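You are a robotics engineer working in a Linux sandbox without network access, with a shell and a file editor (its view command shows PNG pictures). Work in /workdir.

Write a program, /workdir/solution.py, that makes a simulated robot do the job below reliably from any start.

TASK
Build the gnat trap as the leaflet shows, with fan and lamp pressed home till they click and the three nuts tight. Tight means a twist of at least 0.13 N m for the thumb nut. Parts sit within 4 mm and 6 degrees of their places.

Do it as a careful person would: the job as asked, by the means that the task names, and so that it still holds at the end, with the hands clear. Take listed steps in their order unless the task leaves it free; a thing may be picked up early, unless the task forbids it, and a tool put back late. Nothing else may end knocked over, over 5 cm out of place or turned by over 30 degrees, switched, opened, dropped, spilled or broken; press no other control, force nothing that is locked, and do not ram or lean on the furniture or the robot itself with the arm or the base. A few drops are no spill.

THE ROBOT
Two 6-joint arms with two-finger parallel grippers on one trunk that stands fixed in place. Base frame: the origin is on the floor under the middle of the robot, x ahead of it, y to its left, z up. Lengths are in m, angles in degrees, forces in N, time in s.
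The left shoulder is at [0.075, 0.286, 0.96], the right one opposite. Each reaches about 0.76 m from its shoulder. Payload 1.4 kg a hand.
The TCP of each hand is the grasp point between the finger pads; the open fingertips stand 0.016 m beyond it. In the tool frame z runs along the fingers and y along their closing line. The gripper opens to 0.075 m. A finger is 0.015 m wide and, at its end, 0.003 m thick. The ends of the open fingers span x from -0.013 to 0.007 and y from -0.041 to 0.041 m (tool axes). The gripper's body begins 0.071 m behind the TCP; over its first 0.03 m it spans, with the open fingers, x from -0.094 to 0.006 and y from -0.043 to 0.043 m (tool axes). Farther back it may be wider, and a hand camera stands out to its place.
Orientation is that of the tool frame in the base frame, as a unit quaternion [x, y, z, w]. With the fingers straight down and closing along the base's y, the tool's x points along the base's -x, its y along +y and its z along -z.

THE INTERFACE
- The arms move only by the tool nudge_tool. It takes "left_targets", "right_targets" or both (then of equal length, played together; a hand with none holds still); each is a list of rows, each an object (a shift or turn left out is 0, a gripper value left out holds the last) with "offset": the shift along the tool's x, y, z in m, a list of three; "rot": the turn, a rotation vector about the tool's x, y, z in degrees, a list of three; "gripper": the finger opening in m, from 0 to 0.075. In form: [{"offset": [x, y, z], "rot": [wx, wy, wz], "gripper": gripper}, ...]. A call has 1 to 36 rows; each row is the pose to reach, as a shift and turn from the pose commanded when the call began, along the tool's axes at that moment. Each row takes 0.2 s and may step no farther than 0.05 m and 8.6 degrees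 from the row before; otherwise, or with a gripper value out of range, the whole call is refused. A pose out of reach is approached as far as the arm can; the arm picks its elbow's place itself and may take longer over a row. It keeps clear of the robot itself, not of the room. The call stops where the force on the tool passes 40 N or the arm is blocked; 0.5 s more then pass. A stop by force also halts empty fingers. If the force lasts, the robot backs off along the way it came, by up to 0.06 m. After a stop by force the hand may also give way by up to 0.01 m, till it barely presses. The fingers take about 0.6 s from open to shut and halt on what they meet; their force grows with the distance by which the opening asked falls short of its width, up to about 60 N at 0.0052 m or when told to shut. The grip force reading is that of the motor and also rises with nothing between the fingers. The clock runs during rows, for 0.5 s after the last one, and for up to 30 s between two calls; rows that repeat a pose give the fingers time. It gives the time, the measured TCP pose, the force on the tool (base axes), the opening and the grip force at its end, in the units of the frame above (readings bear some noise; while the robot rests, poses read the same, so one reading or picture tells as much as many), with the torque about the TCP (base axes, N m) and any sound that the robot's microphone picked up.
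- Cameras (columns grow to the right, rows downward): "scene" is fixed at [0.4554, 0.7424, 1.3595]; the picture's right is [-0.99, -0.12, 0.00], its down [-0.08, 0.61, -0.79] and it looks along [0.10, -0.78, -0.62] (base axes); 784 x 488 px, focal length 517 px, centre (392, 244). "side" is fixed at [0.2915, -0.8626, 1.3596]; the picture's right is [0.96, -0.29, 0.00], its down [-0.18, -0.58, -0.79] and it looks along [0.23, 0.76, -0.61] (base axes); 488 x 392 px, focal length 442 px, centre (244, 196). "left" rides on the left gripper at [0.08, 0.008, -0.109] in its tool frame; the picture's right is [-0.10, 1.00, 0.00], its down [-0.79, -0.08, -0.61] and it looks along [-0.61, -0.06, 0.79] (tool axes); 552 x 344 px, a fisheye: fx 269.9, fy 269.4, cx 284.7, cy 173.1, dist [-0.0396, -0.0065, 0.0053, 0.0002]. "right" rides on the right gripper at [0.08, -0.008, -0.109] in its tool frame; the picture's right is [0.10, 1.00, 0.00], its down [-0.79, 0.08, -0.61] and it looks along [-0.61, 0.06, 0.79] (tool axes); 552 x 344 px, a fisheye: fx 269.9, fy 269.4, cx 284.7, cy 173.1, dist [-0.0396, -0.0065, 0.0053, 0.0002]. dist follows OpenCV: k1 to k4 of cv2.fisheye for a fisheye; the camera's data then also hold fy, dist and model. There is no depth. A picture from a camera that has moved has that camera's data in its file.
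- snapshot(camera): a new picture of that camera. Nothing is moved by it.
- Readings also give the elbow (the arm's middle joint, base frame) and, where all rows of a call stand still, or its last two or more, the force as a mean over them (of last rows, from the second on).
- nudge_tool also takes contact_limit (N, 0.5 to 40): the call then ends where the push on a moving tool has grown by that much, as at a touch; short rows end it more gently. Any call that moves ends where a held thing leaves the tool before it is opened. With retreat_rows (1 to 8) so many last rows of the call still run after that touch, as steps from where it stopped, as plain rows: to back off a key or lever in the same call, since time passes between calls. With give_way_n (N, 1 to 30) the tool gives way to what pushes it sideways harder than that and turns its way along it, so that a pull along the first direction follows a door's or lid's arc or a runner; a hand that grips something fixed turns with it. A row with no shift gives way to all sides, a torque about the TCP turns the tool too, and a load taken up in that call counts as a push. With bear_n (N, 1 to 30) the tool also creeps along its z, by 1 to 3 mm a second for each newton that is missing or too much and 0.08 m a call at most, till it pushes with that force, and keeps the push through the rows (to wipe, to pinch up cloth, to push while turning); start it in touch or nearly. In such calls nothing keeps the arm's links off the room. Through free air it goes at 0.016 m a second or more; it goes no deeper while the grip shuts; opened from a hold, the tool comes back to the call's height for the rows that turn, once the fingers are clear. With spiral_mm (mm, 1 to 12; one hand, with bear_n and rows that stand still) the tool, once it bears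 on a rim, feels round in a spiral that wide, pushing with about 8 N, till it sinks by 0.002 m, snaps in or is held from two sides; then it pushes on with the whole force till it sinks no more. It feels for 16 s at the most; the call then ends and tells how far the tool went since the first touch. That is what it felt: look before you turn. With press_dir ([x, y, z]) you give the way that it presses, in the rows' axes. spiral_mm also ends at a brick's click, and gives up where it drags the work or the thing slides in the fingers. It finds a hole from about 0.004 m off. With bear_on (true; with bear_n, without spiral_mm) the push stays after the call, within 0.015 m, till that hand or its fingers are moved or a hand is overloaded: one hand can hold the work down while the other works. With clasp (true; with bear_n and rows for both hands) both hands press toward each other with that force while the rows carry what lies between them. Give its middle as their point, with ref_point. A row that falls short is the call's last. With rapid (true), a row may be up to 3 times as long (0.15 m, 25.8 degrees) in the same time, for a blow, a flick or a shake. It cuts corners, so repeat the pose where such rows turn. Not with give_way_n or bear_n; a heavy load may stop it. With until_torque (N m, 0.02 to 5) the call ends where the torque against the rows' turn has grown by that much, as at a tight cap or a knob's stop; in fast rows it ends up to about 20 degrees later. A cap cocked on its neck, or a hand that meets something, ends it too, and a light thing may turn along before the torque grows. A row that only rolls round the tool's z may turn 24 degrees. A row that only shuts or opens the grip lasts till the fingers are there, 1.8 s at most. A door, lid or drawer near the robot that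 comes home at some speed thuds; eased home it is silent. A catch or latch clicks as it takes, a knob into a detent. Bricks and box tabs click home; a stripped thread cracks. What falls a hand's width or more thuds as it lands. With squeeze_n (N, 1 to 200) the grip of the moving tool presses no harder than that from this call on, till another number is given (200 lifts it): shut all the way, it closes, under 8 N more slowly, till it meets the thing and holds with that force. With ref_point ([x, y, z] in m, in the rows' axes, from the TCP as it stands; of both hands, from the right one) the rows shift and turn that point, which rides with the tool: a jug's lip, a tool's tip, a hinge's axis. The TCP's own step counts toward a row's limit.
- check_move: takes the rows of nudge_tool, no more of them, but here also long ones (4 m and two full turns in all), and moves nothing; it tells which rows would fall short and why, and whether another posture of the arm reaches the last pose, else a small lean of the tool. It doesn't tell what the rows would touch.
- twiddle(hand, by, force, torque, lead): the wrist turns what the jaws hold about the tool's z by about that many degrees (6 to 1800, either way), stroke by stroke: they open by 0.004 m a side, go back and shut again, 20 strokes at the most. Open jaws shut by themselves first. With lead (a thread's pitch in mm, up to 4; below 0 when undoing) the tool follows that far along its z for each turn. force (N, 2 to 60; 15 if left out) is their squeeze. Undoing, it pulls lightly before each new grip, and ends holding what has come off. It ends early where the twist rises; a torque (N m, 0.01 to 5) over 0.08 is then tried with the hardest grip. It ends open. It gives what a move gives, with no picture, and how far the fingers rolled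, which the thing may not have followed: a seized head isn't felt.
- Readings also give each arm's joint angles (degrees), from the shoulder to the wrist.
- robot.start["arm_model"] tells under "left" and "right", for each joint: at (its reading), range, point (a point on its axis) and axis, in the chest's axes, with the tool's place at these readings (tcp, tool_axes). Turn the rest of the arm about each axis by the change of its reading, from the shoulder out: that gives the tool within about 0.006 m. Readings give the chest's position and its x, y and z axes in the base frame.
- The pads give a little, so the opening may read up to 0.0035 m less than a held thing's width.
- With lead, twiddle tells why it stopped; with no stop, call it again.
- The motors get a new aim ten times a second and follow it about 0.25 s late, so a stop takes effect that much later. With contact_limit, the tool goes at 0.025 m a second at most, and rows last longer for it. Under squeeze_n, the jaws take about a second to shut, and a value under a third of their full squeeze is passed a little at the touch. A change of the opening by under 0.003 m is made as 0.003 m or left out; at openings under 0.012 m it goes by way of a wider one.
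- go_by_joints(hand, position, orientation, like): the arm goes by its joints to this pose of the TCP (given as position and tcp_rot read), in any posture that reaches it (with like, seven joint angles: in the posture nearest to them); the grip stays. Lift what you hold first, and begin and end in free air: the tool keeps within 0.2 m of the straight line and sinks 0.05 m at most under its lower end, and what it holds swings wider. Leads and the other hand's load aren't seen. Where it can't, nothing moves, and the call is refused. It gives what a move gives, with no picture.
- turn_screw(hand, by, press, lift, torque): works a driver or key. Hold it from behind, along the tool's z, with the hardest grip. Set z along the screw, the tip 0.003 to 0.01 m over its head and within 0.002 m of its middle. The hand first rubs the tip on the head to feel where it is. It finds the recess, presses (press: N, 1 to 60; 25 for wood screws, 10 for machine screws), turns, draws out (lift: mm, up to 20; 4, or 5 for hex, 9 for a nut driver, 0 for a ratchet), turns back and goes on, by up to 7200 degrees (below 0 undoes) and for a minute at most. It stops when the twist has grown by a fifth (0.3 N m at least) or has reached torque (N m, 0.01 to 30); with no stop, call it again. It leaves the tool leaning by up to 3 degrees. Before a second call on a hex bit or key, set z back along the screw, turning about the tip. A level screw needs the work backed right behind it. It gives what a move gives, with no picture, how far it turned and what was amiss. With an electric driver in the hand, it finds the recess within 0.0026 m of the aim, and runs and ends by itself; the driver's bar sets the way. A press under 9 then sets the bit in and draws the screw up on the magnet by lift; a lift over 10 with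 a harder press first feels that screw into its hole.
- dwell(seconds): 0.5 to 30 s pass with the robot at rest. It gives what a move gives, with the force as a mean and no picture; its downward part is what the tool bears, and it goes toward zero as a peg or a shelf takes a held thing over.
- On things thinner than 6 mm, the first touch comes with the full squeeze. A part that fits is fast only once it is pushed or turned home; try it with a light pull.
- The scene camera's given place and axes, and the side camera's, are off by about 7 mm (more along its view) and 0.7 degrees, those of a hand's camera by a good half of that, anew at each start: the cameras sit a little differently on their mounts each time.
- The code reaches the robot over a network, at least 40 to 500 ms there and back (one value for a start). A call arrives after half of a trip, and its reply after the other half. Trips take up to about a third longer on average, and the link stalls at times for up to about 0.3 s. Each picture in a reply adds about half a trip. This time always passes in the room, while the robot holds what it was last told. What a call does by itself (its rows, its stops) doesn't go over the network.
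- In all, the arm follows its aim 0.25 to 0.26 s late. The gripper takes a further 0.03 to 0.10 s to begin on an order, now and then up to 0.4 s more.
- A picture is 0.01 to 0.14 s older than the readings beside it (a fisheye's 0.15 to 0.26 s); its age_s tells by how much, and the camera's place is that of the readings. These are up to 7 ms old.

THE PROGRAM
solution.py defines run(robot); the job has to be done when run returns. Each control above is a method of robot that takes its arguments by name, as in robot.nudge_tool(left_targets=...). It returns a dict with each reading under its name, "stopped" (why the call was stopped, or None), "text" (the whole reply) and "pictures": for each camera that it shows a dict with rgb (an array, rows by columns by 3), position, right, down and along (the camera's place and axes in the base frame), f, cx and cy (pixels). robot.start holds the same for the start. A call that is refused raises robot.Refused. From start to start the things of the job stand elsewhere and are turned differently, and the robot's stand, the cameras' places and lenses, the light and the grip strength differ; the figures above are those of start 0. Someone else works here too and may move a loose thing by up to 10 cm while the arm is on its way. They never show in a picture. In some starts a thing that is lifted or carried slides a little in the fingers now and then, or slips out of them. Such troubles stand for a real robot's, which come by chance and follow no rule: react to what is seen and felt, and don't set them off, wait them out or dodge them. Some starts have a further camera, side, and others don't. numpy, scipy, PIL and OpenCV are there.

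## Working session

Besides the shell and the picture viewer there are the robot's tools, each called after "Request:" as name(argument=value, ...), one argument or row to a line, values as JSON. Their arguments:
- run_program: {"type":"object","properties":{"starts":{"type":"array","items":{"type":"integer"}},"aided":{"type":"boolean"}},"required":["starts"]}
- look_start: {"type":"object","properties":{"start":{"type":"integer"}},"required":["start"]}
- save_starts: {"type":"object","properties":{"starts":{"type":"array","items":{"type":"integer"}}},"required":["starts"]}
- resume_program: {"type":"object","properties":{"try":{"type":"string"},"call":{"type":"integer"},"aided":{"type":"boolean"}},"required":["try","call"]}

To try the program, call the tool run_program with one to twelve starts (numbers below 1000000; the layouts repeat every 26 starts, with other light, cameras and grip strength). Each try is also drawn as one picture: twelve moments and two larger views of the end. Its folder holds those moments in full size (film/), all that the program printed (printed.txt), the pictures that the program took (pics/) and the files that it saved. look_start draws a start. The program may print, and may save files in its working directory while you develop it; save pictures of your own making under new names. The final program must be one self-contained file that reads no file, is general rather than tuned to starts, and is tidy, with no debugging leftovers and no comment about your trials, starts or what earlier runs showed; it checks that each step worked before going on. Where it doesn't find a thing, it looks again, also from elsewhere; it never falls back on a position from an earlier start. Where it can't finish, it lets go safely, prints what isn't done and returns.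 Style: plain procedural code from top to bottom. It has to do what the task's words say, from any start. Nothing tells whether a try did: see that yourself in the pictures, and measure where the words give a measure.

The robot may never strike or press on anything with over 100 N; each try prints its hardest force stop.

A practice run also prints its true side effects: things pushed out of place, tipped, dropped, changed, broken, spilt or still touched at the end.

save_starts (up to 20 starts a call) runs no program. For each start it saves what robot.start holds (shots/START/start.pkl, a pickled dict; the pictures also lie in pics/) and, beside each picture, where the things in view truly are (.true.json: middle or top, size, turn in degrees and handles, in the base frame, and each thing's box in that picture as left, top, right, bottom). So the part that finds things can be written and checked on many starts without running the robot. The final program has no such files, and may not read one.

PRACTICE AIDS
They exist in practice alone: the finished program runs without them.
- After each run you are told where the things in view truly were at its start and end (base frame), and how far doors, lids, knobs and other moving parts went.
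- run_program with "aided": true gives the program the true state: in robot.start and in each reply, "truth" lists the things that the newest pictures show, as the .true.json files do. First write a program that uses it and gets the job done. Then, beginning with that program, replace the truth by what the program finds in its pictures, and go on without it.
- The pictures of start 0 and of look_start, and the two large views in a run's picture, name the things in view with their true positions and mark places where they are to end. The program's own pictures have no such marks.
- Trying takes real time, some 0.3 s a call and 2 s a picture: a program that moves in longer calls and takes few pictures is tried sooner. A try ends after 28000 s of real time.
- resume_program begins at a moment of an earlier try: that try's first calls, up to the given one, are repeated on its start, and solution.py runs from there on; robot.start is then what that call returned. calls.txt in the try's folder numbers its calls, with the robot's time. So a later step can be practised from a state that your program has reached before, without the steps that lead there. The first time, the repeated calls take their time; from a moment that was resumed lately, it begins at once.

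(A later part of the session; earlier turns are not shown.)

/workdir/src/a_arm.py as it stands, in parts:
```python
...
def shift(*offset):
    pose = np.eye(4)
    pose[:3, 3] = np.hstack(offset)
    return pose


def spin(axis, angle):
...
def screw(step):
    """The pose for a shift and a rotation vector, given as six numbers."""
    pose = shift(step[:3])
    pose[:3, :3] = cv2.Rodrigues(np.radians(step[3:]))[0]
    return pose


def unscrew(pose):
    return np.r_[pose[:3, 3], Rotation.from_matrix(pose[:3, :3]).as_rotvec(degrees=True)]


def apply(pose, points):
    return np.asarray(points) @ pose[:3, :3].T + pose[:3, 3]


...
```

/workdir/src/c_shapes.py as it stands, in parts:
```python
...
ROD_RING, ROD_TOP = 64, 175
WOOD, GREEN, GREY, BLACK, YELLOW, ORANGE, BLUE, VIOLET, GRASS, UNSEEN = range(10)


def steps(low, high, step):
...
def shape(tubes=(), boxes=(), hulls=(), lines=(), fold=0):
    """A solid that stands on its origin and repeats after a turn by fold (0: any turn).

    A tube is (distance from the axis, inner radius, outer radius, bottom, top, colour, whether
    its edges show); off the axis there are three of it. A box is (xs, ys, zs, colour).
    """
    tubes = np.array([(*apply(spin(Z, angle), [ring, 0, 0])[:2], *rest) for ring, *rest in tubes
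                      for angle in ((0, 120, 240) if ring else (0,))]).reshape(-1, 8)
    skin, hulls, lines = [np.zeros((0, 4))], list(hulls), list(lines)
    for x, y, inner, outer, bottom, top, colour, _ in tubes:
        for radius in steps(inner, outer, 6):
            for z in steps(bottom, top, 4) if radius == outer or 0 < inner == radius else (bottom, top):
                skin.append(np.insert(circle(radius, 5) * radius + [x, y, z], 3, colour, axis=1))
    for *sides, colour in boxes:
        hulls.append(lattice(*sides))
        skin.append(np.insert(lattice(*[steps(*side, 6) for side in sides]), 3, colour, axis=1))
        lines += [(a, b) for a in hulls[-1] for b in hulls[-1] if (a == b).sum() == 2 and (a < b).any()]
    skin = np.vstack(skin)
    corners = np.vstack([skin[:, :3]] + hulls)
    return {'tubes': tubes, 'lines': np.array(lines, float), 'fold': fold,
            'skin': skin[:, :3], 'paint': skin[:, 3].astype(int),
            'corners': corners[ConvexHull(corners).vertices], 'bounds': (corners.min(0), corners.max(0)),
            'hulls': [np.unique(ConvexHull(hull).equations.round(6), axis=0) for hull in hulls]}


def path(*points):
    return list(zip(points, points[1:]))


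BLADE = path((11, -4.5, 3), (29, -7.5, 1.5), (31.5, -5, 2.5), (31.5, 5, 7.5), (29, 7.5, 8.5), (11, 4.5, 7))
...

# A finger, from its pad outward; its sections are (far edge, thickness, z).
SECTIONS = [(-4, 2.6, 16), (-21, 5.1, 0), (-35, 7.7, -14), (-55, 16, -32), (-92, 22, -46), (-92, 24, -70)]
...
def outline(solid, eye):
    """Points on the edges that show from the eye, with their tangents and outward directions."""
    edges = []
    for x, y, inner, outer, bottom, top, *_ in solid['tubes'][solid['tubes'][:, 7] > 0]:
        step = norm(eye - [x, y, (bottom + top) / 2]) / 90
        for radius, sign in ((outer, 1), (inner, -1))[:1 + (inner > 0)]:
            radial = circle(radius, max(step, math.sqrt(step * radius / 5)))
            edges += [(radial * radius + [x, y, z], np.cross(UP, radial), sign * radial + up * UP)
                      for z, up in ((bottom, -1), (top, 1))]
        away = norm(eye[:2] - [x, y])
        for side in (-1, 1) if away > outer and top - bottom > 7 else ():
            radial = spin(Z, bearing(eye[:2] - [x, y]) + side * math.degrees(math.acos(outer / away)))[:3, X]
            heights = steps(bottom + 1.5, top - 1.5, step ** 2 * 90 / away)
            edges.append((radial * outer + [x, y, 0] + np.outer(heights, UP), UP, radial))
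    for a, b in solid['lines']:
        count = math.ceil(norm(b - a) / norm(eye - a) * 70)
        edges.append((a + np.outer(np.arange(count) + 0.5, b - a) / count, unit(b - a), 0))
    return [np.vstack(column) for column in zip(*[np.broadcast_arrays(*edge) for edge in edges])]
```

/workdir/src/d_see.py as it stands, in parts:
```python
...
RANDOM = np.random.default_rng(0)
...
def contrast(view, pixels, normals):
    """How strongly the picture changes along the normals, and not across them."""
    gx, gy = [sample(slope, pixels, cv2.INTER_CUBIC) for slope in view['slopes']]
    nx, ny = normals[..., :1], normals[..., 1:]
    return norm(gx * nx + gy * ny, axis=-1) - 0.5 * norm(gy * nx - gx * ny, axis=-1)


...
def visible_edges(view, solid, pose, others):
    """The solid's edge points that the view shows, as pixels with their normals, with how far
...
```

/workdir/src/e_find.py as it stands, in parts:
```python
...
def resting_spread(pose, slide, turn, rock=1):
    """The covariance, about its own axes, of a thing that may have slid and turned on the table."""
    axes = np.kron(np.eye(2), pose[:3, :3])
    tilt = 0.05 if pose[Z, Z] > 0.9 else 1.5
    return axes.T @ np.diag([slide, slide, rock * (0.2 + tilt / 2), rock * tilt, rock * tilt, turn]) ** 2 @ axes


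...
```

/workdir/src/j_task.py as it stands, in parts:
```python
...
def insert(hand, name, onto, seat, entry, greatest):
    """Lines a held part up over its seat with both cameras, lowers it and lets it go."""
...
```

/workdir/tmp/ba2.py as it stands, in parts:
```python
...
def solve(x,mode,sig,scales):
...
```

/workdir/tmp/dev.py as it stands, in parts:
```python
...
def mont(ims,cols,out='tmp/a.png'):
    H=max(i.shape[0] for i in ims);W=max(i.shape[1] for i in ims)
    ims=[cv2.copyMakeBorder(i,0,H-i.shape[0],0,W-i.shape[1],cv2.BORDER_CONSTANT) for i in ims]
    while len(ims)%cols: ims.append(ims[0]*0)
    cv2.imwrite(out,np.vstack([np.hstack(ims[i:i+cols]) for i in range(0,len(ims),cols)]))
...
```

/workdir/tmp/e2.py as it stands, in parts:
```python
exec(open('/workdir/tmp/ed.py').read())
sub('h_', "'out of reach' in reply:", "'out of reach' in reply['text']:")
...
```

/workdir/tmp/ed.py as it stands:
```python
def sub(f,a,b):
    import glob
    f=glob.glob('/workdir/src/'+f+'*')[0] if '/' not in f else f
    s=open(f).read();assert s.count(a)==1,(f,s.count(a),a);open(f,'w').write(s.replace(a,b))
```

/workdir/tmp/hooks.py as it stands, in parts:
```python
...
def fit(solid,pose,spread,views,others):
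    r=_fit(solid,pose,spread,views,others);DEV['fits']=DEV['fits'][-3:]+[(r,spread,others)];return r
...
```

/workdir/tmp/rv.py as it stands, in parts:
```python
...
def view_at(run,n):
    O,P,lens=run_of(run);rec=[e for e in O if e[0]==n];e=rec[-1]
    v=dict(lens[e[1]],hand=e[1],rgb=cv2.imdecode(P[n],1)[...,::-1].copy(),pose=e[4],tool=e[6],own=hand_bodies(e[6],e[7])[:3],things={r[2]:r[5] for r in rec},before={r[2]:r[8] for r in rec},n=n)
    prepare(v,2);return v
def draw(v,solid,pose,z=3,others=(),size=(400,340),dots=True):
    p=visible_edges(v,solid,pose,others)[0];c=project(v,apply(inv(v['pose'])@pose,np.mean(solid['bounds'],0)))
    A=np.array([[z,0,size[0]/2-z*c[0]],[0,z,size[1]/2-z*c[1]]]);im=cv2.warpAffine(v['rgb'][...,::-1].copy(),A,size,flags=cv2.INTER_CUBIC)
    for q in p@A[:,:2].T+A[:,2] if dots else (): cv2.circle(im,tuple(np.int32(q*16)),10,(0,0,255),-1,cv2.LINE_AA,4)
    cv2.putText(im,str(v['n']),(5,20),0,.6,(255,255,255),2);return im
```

View /workdir/tmp/a.png

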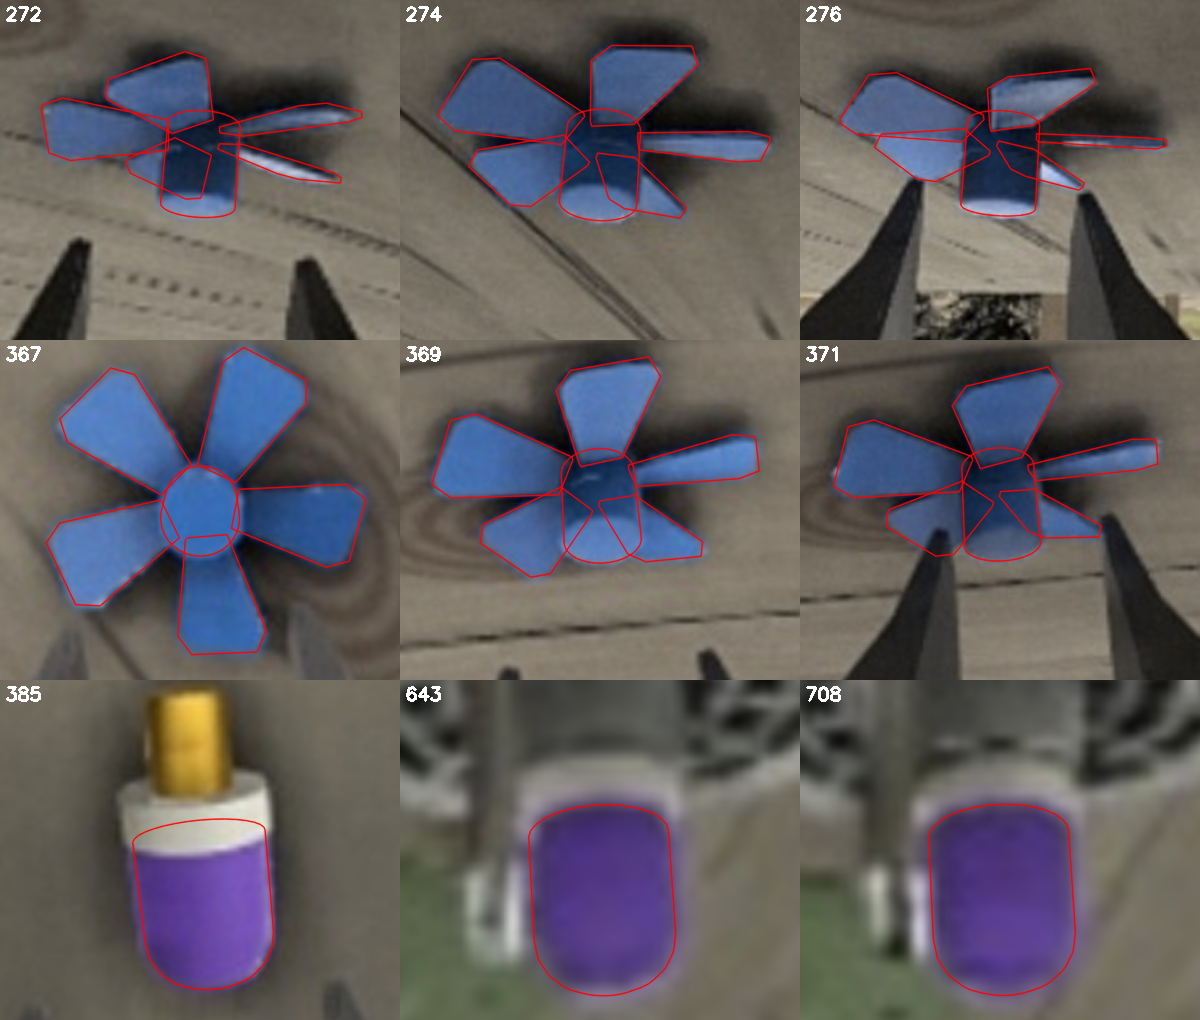

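```bash
cd /workdir && cat > tmp/e3.py <<'EOF'
exec(open('/workdir/tmp/ed.py').read())
import re
s=open('/workdir/src/c_shapes.py').read()
a=s.index('BLADE =');b=s.index('# A finger, from')
s=s[:a]+'''BLADE = [(8, -4.6), (27.7, -9.6), (32.2, -7.2), (32.2, 7.2), (27.7, 9.6), (8, 4.6)]
BLADES = [[apply(spin(Z, 72 * i) @ shift(0, 0, 4.2) @ spin(X, 17), np.insert(BLADE, 2, face, axis=1))
           for face in (0.6, -0.7)] for i in range(5)]
SHAPES = {
    'base': shape([(0, 0, 82, 0, 23, GREEN, SHARP), (0, 42.5, 45.6, 24, 30, GREEN, SHARP),
                   (ROD_RING, 0, 3, 24, ROD_TOP, UNSEEN, SHARP)], fold=120),
    'roof': shape([(0, 0, 88, 0, 5, GREEN, SHARP), (0, 0, 38, 5, 10, GREEN, BLUNT),
                   (0, 0, 10.5, 12, 28, BLACK, SHARP), (0, 0, 12, 28, 33, BLACK, SHARP),
                   (ROD_RING, 0, 3.6, 0, 5, UNSEEN, SHARP)], fold=120),
    'duct': shape([(0, 38, 41, 0, 34, GREEN, SHARP), (0, 0, 11.6, 0, 11, UNSEEN, SHARP),
                   (0, 0, 1.5, 11, 20, UNSEEN, BLUNT), (ROD_RING, 3.6, 10, 0, 6, GREEN, SHARP),
                   (49, 0, 8, 0, 6, GREEN, BLUNT)], fold=120),
    'rack': shape([], [((-52, 52), (-75, 75), (0, 10), ORANGE)], fold=180),
    'block': shape([(0, 0, 7, 0, 20, UNSEEN, SHARP)], [((-25, 25), (-30, 30), (0, 20), ORANGE)], fold=180),
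    'leaflet': shape([], [((0, 40), (-235, 235), (0, 320), UNSEEN)]),
    'grid': shape([(0, 37.8, 46, 0, 9, GREY, SHARP), (0, 6.9, 13, 9, 24, GREY, SHARP),
                   (0, 13, 37.8, 7, 9, UNSEEN, BLUNT)]),
    'cup': shape([(0, 38, 41, 0, 40, GREY, SHARP), (0, 13.2, 16.6, 4, 10.5, GREY, SHARP),
                  (0, 0, 38, 0, 4, GREY, BLUNT)]),
    'rotor': shape([(0, 0, 7.7, 0, 19.5, BLUE, SHARP), (0, 8, 28, 3, 5, BLUE, BLUNT),
                    (0, 8, 32, 1, 7, UNSEEN, BLUNT)], hulls=[np.vstack(faces) for faces in BLADES],
                   lines=[line for top, _ in BLADES for line in path(*top)], fold=72),
    'lamp': shape([(0, 0, 10, 21, 40, VIOLET, SIDES), (0, 0, 6, 40, 45, VIOLET, BLUNT),
                   (0, 0, 11, 13, 21, UNSEEN, SHARP), (0, 0, 6, 0, 13, YELLOW, SHARP)]),
    'lure': shape([(0, 0, 12.5, 0, 24, YELLOW, SHARP)]),
    'nut': shape([(0, 3.3, 11, 0, 12, YELLOW, SHARP)]),
    'long': shape([(0, 3.4, 8, 0, 88, BLACK, SHARP)]),
    'short': shape([(0, 3.4, 8, 0, 44, GREY, SHARP)]),
}
# The discs only stand for the blades' colour and bulk; they hide nothing.
SHAPES['rotor']['tubes'] = SHAPES['rotor']['tubes'][:1]

'''+s[b:]
open('/workdir/src/c_shapes.py','w').write(s)
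sub('c_','GRASS, UNSEEN = range(10)\n','GRASS, UNSEEN = range(10)\nBLUNT, SIDES, SHARP = range(3)\n')
sub('c_','''colour, whether
    its edges show); off''','''colour, which
    of its edges show); off''')
sub('c_','''    for x, y, inner, outer, bottom, top, *_ in solid['tubes'][solid['tubes'][:, 7] > 0]:''','''    for x, y, inner, outer, bottom, top, _, shows in solid['tubes'][solid['tubes'][:, 7] != BLUNT]:''')
sub('c_','''((outer, 1), (inner, -1))[:1 + (inner > 0)]:''','''((outer, 1), (inner, -1))[:1 + (inner > 0)] if shows == SHARP else ():''')
EOF
python3 tmp/e3.py; cat > tmp/t3.py <<'EOF'
exec(open('/workdir/tmp/rv.py').read())
def sharp(solid,pose,views):
    return np.mean(np.tanh(np.hstack([[0]]+[contrast(v,*visible_edges(v,solid,pose,[])[:2]) for v in views]).clip(0)/.35))
def refine(solid,P,sp,v,k=2):
    for i in range(k):
        M,b,sup,n=fit(solid,P,sp,[v],[]);P=P@screw(sp@np.linalg.solve(np.eye(6)+M@sp,b));sp=sp/4
    return P,sup
ims=[]
for run,name,n0,ns in(('023_start26','cup',47,(51,55,65)),('023_start30','rotor',371,(375,378,386)),('023_start29','rotor',276,(280,284)),('023_start29','lamp',542,(546,549))):
    v=view_at(run,n0);solid=SHAPES[name];P,sup=refine(solid,v['things'][name],resting_spread(v['things'][name],1,4),v);H0=inv(v['tool'])@P;print(name,'on table',sup,sharp(solid,P,[v]),unscrew(inv(v['things'][name])@P))
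    for n in ns:
        v=view_at(run,n);R=[];t=time.time()
        for i in range(60):
            T=shift(0,0,10)@screw(RANDOM.normal(size=6)*[3,1,3,3,10,3])@shift(0,0,-10);P,sup=refine(solid,v['tool']@T@H0,np.diag([2,2,2,3,3,3.])**2,v)
            R.append((sharp(solid,P,[v]),sup,unscrew(shift(0,0,-10)@inv(v['tool'])@P@inv(H0)@shift(0,0,10)),P))
        R.sort(key=lambda r:-r[0]);print(n,'%.2fs'%((time.time()-t)/120))
        for r in R[0],R[3],R[10],R[30]: print('   %.2f %.2f'%r[:2],r[2].round(1))
        if n!=ns[0]: ims.append(draw(v,solid,R[0][3],2))
mont(ims,3)
EOF
OMP_NUM_THREADS=1 python3 tmp/t3.py
```

```text
cup on table 0.7850467289719626 0.8407002088215552 [ 0.07  0.01 -0.    0.01 -0.    0.02]
51 0.02s
   0.88 0.81 [-1.3 -1.8  2.3 -0.2 -0.4  0.2]
   0.88 0.81 [-1.2 -1.9  2.1 -0.2 -0.4  0.2]
   0.86 0.82 [-0.3 -2.2  0.5  2.2 -0.3  1.4]
   0.71 0.65 [ 1.6 -0.3  4.   3.5 -5.3  3.4]
55 0.02s
   0.77 0.78 [ 2.4 -2.7  4.6  2.9 -7.6  3.5]
   0.75 0.74 [ 2.9 -3.9  3.9  0.9 -7.5  2.1]
   0.68 0.61 [ 5.  -1.2 -2.1  4.2 -5.6  2.5]
   0.56 0.53 [-4.6  1.5 -1.8 -0.6 -3.2  2.9]
65 0.02s
   0.83 0.66 [-1.8 -2.1  9.6 -3.3 -5.4  0.2]
   0.79 0.69 [ 2.1 -3.   4.7  2.5 -8.2  3.5]
   0.66 0.67 [-7.7 -3.  -2.1  2.6 -7.4  2.7]
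   0.45 0.42 [-5.5 -4.1 -0.8  2.6  1.  -2.4]
rotor on table 0.7554347826086957 0.8946031645408562 [-0.24 -0.01 -0.1  -0.    0.    3.45]
375 0.02s
   0.91 0.77 [-1.9  4.2 -0.8 -1.9  0.3  1. ]
   0.91 0.82 [-2.7  3.9  0.4 -1.1 -0.3  1.3]
   0.91 0.86 [-3.   3.8  1.1 -0.6  0.4  1.6]
   0.91 0.85 [-3.   3.9  1.  -1.  -0.1  1.5]
378 0.02s
   0.91 0.76 [-1.8  4.  -0.2 -2.8 10.2  2.5]
   0.91 0.76 [-1.8  4.  -0.3 -2.7 10.3  2.5]
   0.91 0.75 [-1.6  4.  -0.6 -2.8 10.3  2.5]
   0.69 0.45 [ 0.2  4.4 -4.1 -4.7  0.4 -0.4]
386 0.02s
   0.91 0.80 [-2.1  4.3  0.1 -3.   9.7  1.7]
   0.90 0.76 [-1.9  4.2 -0.1 -2.3 10.4  2.1]
   0.89 0.78 [-2.4  3.9  0.7 -1.9 11.3  3. ]
   0.83 0.65 [ 1.4  4.7 -4.8 -1.8 12.2  1.9]
rotor on table 0.8548387096774194 0.9023045523505471 [ 1.05  1.37  0.02 -0.    0.01 -2.44]
280 0.02s
   0.94 0.93 [-2.9  0.2  2.6  0.  -0.3  0.3]
   0.94 0.91 [-2.1  0.3  0.9 -0.2 -0.   0. ]
   0.93 0.91 [-2.   0.3  0.7 -0.1  0.1  0.1]
   0.93 0.91 [-1.6  0.3 -0.2 -0.2  0.2 -0. ]
284 0.02s
   0.93 0.82 [-1.3  0.  -0.7 -1.9  2.1  0. ]
   0.91 0.86 [-1.6  0.  -0.3 -1.8  2.4 -0.2]
   0.91 0.88 [-2.1 -0.1  0.7 -0.9  2.4 -0. ]
   0.89 0.88 [-0.7 -0.  -2.1 -1.4  2.9 -0.3]
lamp on table 0.6793893129770993 0.8490675858328735 [ 0.2  -0.56  0.15 -1.72 -0.3  -0.06]
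546 0.02s
   0.84 0.65 [-1.9 -0.  -0.7 -8.1  1.1  2.8]
   0.83 0.61 [-1.5  0.4 -1.6 -1.2  0.4  1.9]
   0.83 0.58 [-1.3  0.8 -2.8  1.9 -0.5  0.8]
   0.78 0.64 [ 0.6  0.3 -0.7 -3.2  7.7  2.1]
549 0.02s
   0.87 0.62 [-2.5  0.7  0.9  3.4  0.5  0.4]
   0.87 0.51 [-1.7  0.   3.1  1.7  7.   1.6]
   0.87 0.55 [-1.8  0.5  2.6  2.   6.2  0.8]
   0.86 0.66 [-3.5  0.2  2.7 -0.6  0.7  1.2]
```

View /workdir/tmp/a.png

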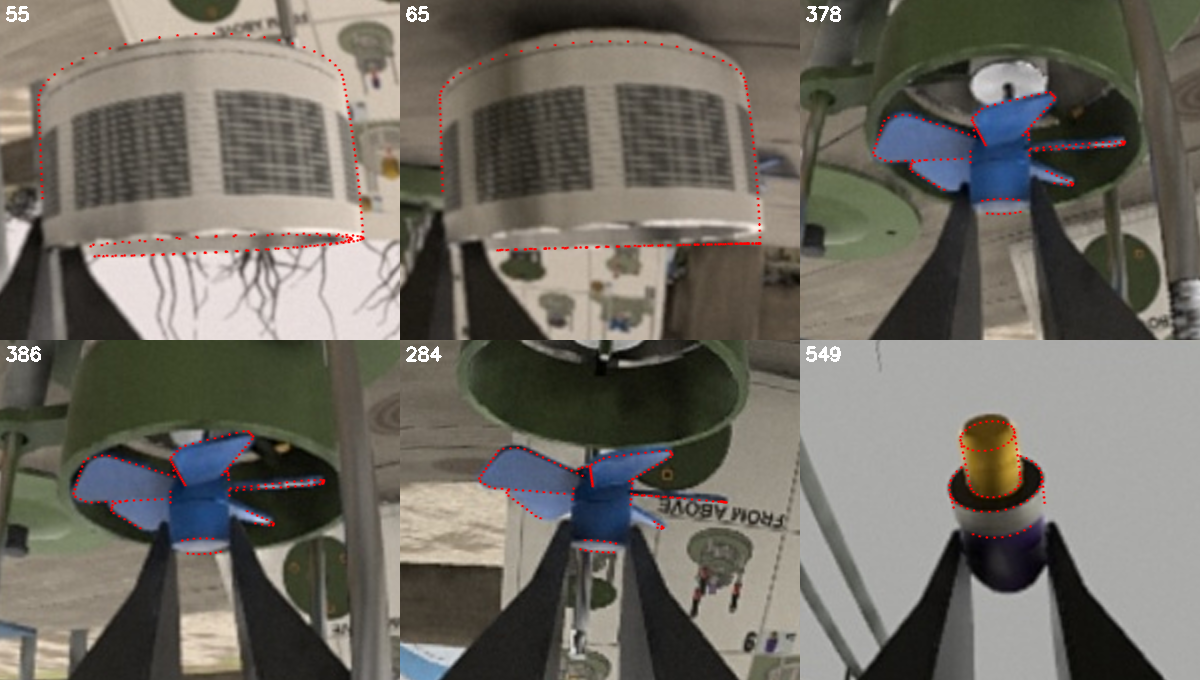

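```bash
cd /workdir; ls; wc -l src/*.py; cat src/a_arm.py src/b_cal.py
```

```text
lib
old1
pics
runs
shots
solution.py
src
start0
tmp
  118 src/a_arm.py
  145 src/b_cal.py
  159 src/c_shapes.py
  108 src/d_see.py
  178 src/e_find.py
  118 src/f_know.py
  119 src/g_plan.py
  194 src/h_move.py
  161 src/i_hold.py
  279 src/j_task.py
   72 src/k_run.py
 1651 total
"""Builds the gnat trap as its leaflet shows.

Lengths are in mm and angles in degrees. The world frame is the robot's base frame with z
counted from the table top; a pose is a 4 x 4 matrix.
"""
import itertools
import math
import re
from collections import Counter

import cv2
import numpy as np
from numpy.linalg import inv, norm
from scipy.spatial import ConvexHull
from scipy.spatial.distance import cdist
from scipy.spatial.transform import Rotation

# ------------------------------------------------------------------------------- geometry

X, Y, Z = range(3)


def shift(*offset):
    pose = np.eye(4)
    pose[:3, 3] = np.hstack(offset)
    return pose


def spin(axis, angle):
    pose = np.eye(4)
    i, j = (axis + 1) % 3, (axis + 2) % 3
    pose[i, i] = pose[j, j] = math.cos(math.radians(angle))
    pose[j, i] = math.sin(math.radians(angle))
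    pose[i, j] = -pose[j, i]
    return pose


def screw(step):
    """The pose for a shift and a rotation vector, given as six numbers."""
    pose = shift(step[:3])
    pose[:3, :3] = cv2.Rodrigues(np.radians(step[3:]))[0]
    return pose


def unscrew(pose):
    return np.r_[pose[:3, 3], Rotation.from_matrix(pose[:3, :3]).as_rotvec(degrees=True)]


def apply(pose, points):
    return np.asarray(points) @ pose[:3, :3].T + pose[:3, 3]


def unit(vectors):
    return vectors / (norm(vectors, axis=-1, keepdims=True) + 1e-12)


def bearing(vector):
    return math.degrees(math.atan2(vector[1], vector[0]))


def pointing(heading, pitch, roll=0):
    """Tool axes with the fingers raised by pitch from straight down, toward the heading."""
    return spin(Z, heading) @ spin(Y, -pitch) @ spin(X, roll) @ spin(Y, 180)


def between(start, end, step=20, turn=5):
    """Poses along the straight way from start to end, without the start."""
    way = unscrew(inv(start) @ end)
    count = max(1, math.ceil(max(norm(way[:3]) / step, norm(way[3:]) / turn)))
    return [start @ screw(way * (i + 1) / count) for i in range(count)]


# ------------------------------------------------------------------------------- the arms

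TABLE = 720
SIDE = {'left': 1, 'right': -1}
OTHER = {'left': 'right', 'right': 'left'}
SHOULDER = {hand: np.array([60, 300 * side, 960 - TABLE]) for hand, side in SIDE.items()}
LINKS = np.array([[20, 0, 0], [0, 0, 264], [245, 0, 60], [0, 0, -74], [-44, 0, -166.3]])
LOWEST = np.array([-148, -88, 14, -88, 2, -118])
HIGHEST = np.array([173, 118, 175, 88, 178, 118])


def chain(hand, q, stretch=(0, 0, 0)):
    """Poses of the shoulder, elbow, wrist pitch joint, wrist centre and tool."""
    side = SIDE[hand]
    turns = [spin(Z, -side * q[0]), spin(Y, q[1]), spin(Y, q[2] - 90), spin(Y, q[3] - 90),
             spin(X, side * (q[4] - 90)) @ spin(Z, side * q[5])]
    poses = [shift(SHOULDER[hand])]
    for turn, link, more in zip(turns, LINKS, (0, *stretch, 0)):
        poses.append(poses[-1] @ turn @ shift(link * (1 + more)))
    return poses[1:-1] + [poses[-1] @ spin(Y, 180)]


def joints_for(hand, pose):
    """Joint angles for a tool pose; the elbow's is negative where the pose is too far."""
    side = SIDE[hand]
    wrist = apply(pose, LINKS[4]) - SHOULDER[hand]
    swing = bearing(wrist)
    axes = spin(Z, -swing) @ pose @ spin(Y, 180)
    tilt = math.atan2(axes[0, 2], axes[2, 2])
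    out = math.hypot(*wrist[:2]) - 20 + 74 * math.sin(tilt)
    up = wrist[2] + 74 * math.cos(tilt)
    span, upper, fore = math.hypot(out, up), 264, math.hypot(245, 60)
    bend = math.acos(max(-1, min(1, (span ** 2 - upper ** 2 - fore ** 2) / (2 * upper * fore))))
    lean = math.atan2(out, up) - math.atan2(fore * math.sin(bend), upper + fore * math.cos(bend))
    elbow = bend + math.atan2(60, 245) - max(0, span - upper - fore) / 100
    return np.degrees([-side * math.radians(swing), lean, elbow, tilt + math.pi - lean - elbow,
                       math.pi / 2 - side * math.asin(max(-1, min(1, axes[1, 2]))),
                       side * math.atan2(axes[1, 0], axes[1, 1])])


def slack(q):
    """Degrees left to the nearest joint limit; 2.5 mm left to the full stretch count as one."""
    bend = math.radians(q[2] - LOWEST[2])
    return min(np.delete(q - LOWEST, 2).min(), (HIGHEST - q).min(), 26 * bend ** 2 if bend > 0 else 40 * bend)


# ------------------------------------------------------------------------------- true hand poses

# An arm's errors: joint offsets, joint flex under weight, the shoulder's pose, link lengths,
# the camera's mount, and the joints' play, which changes with every move.
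OFFSET, FLEX, STAND, STRETCH = slice(0, 6), slice(6, 10), slice(10, 16), slice(16, 19)
MOUNT, PLAY, ERRORS = slice(19, 25), slice(25, 31), 31
ERROR_SPREAD = np.r_[[2] * 6, 0.1, 0.15, 0.4, 0.4, 5, 5, 8, 0.8, 0.8, 0.1, 0.002, 0.002, 0.002,
                     3, 3, 3, 0.5, 0.5, 0.5, [0.12] * 6]
CAMERA = {hand: shift(79.7, 8 * side, -108.9) @ spin(Z, 5.6 * side) @ spin(Y, -37.72)
          @ spin(Z, 90) for hand, side in SIDE.items()}


def true_hand(hand, q, errors):
    """The tool's true pose at these joint readings."""
    *joints, tool = chain(hand, q)
    masses = [(1.4, (joints[0] + joints[1])[:3, 3] / 2), (1, (joints[1] + joints[2])[:3, 3] / 2),
              (0.5, joints[2][:3, 3]), (0.4, joints[3][:3, 3]), (0.7, apply(tool, [-35, 0, -110]))]
    axes = [joints[0][:3, Y]] * 3 + [joints[3][:3, X] * SIDE[hand]]
    q = q + errors[OFFSET] + errors[PLAY]
    for i, (joint, axis, first) in enumerate(zip(joints, axes, (0, 1, 3, 4))):
        lever = sum(mass * (place - joint[:3, 3]) for mass, place in masses[first:])
        q[i + 1] += errors[FLEX][i] * (lever[X] * axis[Y] - lever[Y] * axis[X]) / 100
    stand = shift(SHOULDER[hand]) @ screw(errors[STAND]) @ shift(-SHOULDER[hand])
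    return stand @ chain(hand, q, errors[STRETCH])[-1]


def true_camera(hand, q, errors):
    return true_hand(hand, q, errors) @ CAMERA[hand] @ screw(errors[MOUNT])


def sensitivity(place, hand, q, errors):
    """How the hand or camera moves in the world for a unit of each error."""
    back = inv(place(hand, q, errors))
    return np.array([unscrew(place(hand, q, errors + step) @ back)
                     for step in np.eye(ERRORS) * 1e-5]).T / 1e-5


def project(lens, points):
    """Pixels of points given in the camera's frame."""
    across = norm(points[..., :2], axis=-1, keepdims=True) + 1e-9
    angle = np.arctan2(across, points[..., 2:])
    angle = angle * np.polyval([*lens['dist'][::-1], 1], np.minimum(angle, 1.4) ** 2)
    return points[..., :2] / across * angle * [lens['f'], lens['fy']] + [lens['cx'], lens['cy']]


def rays(lens, pixels):
    flat = (pixels - [lens['cx'], lens['cy']]) / [lens['f'], lens['fy']]
    angle = bent = norm(flat, axis=-1, keepdims=True)
    for _ in range(6):
        angle = bent / np.polyval([*lens['dist'][::-1], 1], angle ** 2)
    return np.concatenate([unit(flat) * np.sin(angle), np.cos(angle)], -1)


def features(view, pixels):
    """Rays and looks of the features in a picture that is resampled at these pixels."""
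    pixels = pixels.astype(np.float32)
    grey = cv2.remap(view['rgb'].mean(2), pixels, None, cv2.INTER_CUBIC)
    grey = cv2.GaussianBlur(grey, (0, 0), 0.7) - cv2.GaussianBlur(grey, (0, 0), 8)
    grey = 128 + 50 * grey / np.sqrt(cv2.GaussianBlur(grey ** 2, (0, 0), 8) + 4)
    sift = cv2.SIFT_create(1500, contrastThreshold=0.005, enable_precise_upscale=True)
    points, looks = sift.detectAndCompute(grey.clip(0, 255).astype(np.uint8),
                                          cv2.remap(view['free'], pixels, None, cv2.INTER_NEAREST))
    spots = cv2.remap(pixels, np.float32([[point.pt for point in points]]), None, cv2.INTER_LINEAR)
    return rays(view, spots[0].astype(float)), np.sqrt(looks / looks.sum(1, keepdims=True))


def table_grid(step, height=0):
    along, across = np.arange(220, 860, step), np.arange(-750, 750, step)
    return np.dstack(np.broadcast_arrays(along[:, None], across, height))


def feature_matches(views):
    """For all matched features: the two views' numbers and the two rays."""
    matches = []
    for flatten in (False, True):
        found = []
        for i, view in enumerate(views):
            if flatten:
                table = apply(inv(view['pose']), table_grid(1.25))
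                pixels = np.where(norm(table, axis=2, keepdims=True) < 520, project(view, table), -9)
            else:
                pixels = np.dstack(np.indices(view['free'].shape)[::-1])
            ray, looks = features(view, pixels)
            for j, (other_ray, other_looks) in enumerate(found):
                unlike = 1 - looks @ other_looks.T
                best = unlike.argmin(1)
                first, second = np.partition(unlike, 1, axis=1)[:, :2].T
                good = (unlike.argmin(0)[best] == np.arange(len(best))) & (first < 0.6 * second)
                matches += [(i, j, a, b) for a, b in zip(ray[good], other_ray[best[good]])]
            found.append((ray, looks))
    return [np.array(column) for column in zip(*matches)]


def mismatch(eye_a, ray_a, eye_b, ray_b):
    """In pixels: by how much two rays miss each other, and how far they meet off the table."""
    normal_a, normal_b = np.cross(eye_a - eye_b, ray_a), np.cross(eye_a - eye_b, ray_b)
    miss = (normal_a * ray_b).sum(1) / np.sqrt((normal_a ** 2 + normal_b ** 2).sum(1))
    down_a, down_b = np.maximum(-ray_a[:, 2:], 0.05), np.maximum(-ray_b[:, 2:], 0.05)
    apart = eye_a + ray_a * eye_a[:, 2:] / down_a - eye_b - ray_b * eye_b[:, 2:] / down_b
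    along = (apart * unit(np.cross(normal_a, [0, 0, 1]))).sum(1)
    off = along / np.hypot(eye_a[:, 2:] / down_a ** 2, eye_b[:, 2:] / down_b ** 2)[:, 0]
    return 270 * np.r_[miss, np.where(np.minimum(down_a, down_b)[:, 0] > 0.4, off, 1)]


def calibrate(views):
    """Finds both arms' errors from features seen in several views, and each view's pose.

    Gives the errors, their covariance and the places of the features that agree.
    """
    first, second, ray_a, ray_b = feature_matches(views)
    spread = np.r_[ERROR_SPREAD, ERROR_SPREAD, np.tile(ERROR_SPREAD[PLAY], len(views))]
    slots = [np.r_[np.arange(PLAY.start) + ERRORS * (view['hand'] == 'right'),
                   np.arange(6) + 2 * ERRORS + 6 * i] for i, view in enumerate(views)]
    errors, rows = np.zeros(len(spread)), np.arange(2 * len(first))
    for turn, width in enumerate(np.r_[np.geomspace(25, 0.6, 18), [0.6] * 6]):
        if turn % 6 == 0:
            effect = np.zeros((len(views), 6, len(spread)))
            for view, slot, block in zip(views, slots, effect):
                block[:, slot] = sensitivity(true_camera, view['hand'], view['q'], errors[slot])
        for view, slot in zip(views, slots):
            view['pose'] = true_camera(view['hand'], view['q'], errors[slot])
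        poses = np.array([view['pose'] for view in views])

        def seen(number, ray, step=np.zeros(6)):
            moved = (screw(step) @ poses)[number]
            return moved[:, :3, 3], np.einsum('nij,nj->ni', moved[:, :3, :3], ray)

        a, b = seen(first, ray_a), seen(second, ray_b)
        miss = mismatch(*a, *b)
        slope = np.zeros((len(rows), len(views), 6))
        for k, step in enumerate(np.eye(6) * 1e-4):
            slope[rows, np.tile(first, 2), k] = mismatch(*seen(first, ray_a, step), *b) - miss
            slope[rows, np.tile(second, 2), k] = mismatch(*a, *seen(second, ray_b, step)) - miss
        weight = 1 / (1 + (miss / width) ** 2) ** 2
        weight[len(first):] *= weight[:len(first)] * 0.5
        slope = slope.reshape(len(rows), -1) / 1e-4
        weighted, flat = slope.T * weight / (0.3 + width ** 2), effect.reshape(-1, len(spread))
        covariance = inv(flat.T @ (weighted @ slope) @ flat + np.diag(spread ** -2.0))
        errors -= covariance @ (flat.T @ (weighted @ miss) + errors / spread ** 2)
    normal = np.cross(a[1], b[1])
    depth = (np.cross(b[0] - a[0], b[1]) * normal).sum(1) / (normal ** 2).sum(1)
    points = (a[0] + a[1] * depth[:, None])[(weight[:len(first)] > 0.2) & (norm(normal, axis=1) > 0.15)]
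    return errors[:2 * ERRORS], covariance[:2 * ERRORS, :2 * ERRORS], points
```

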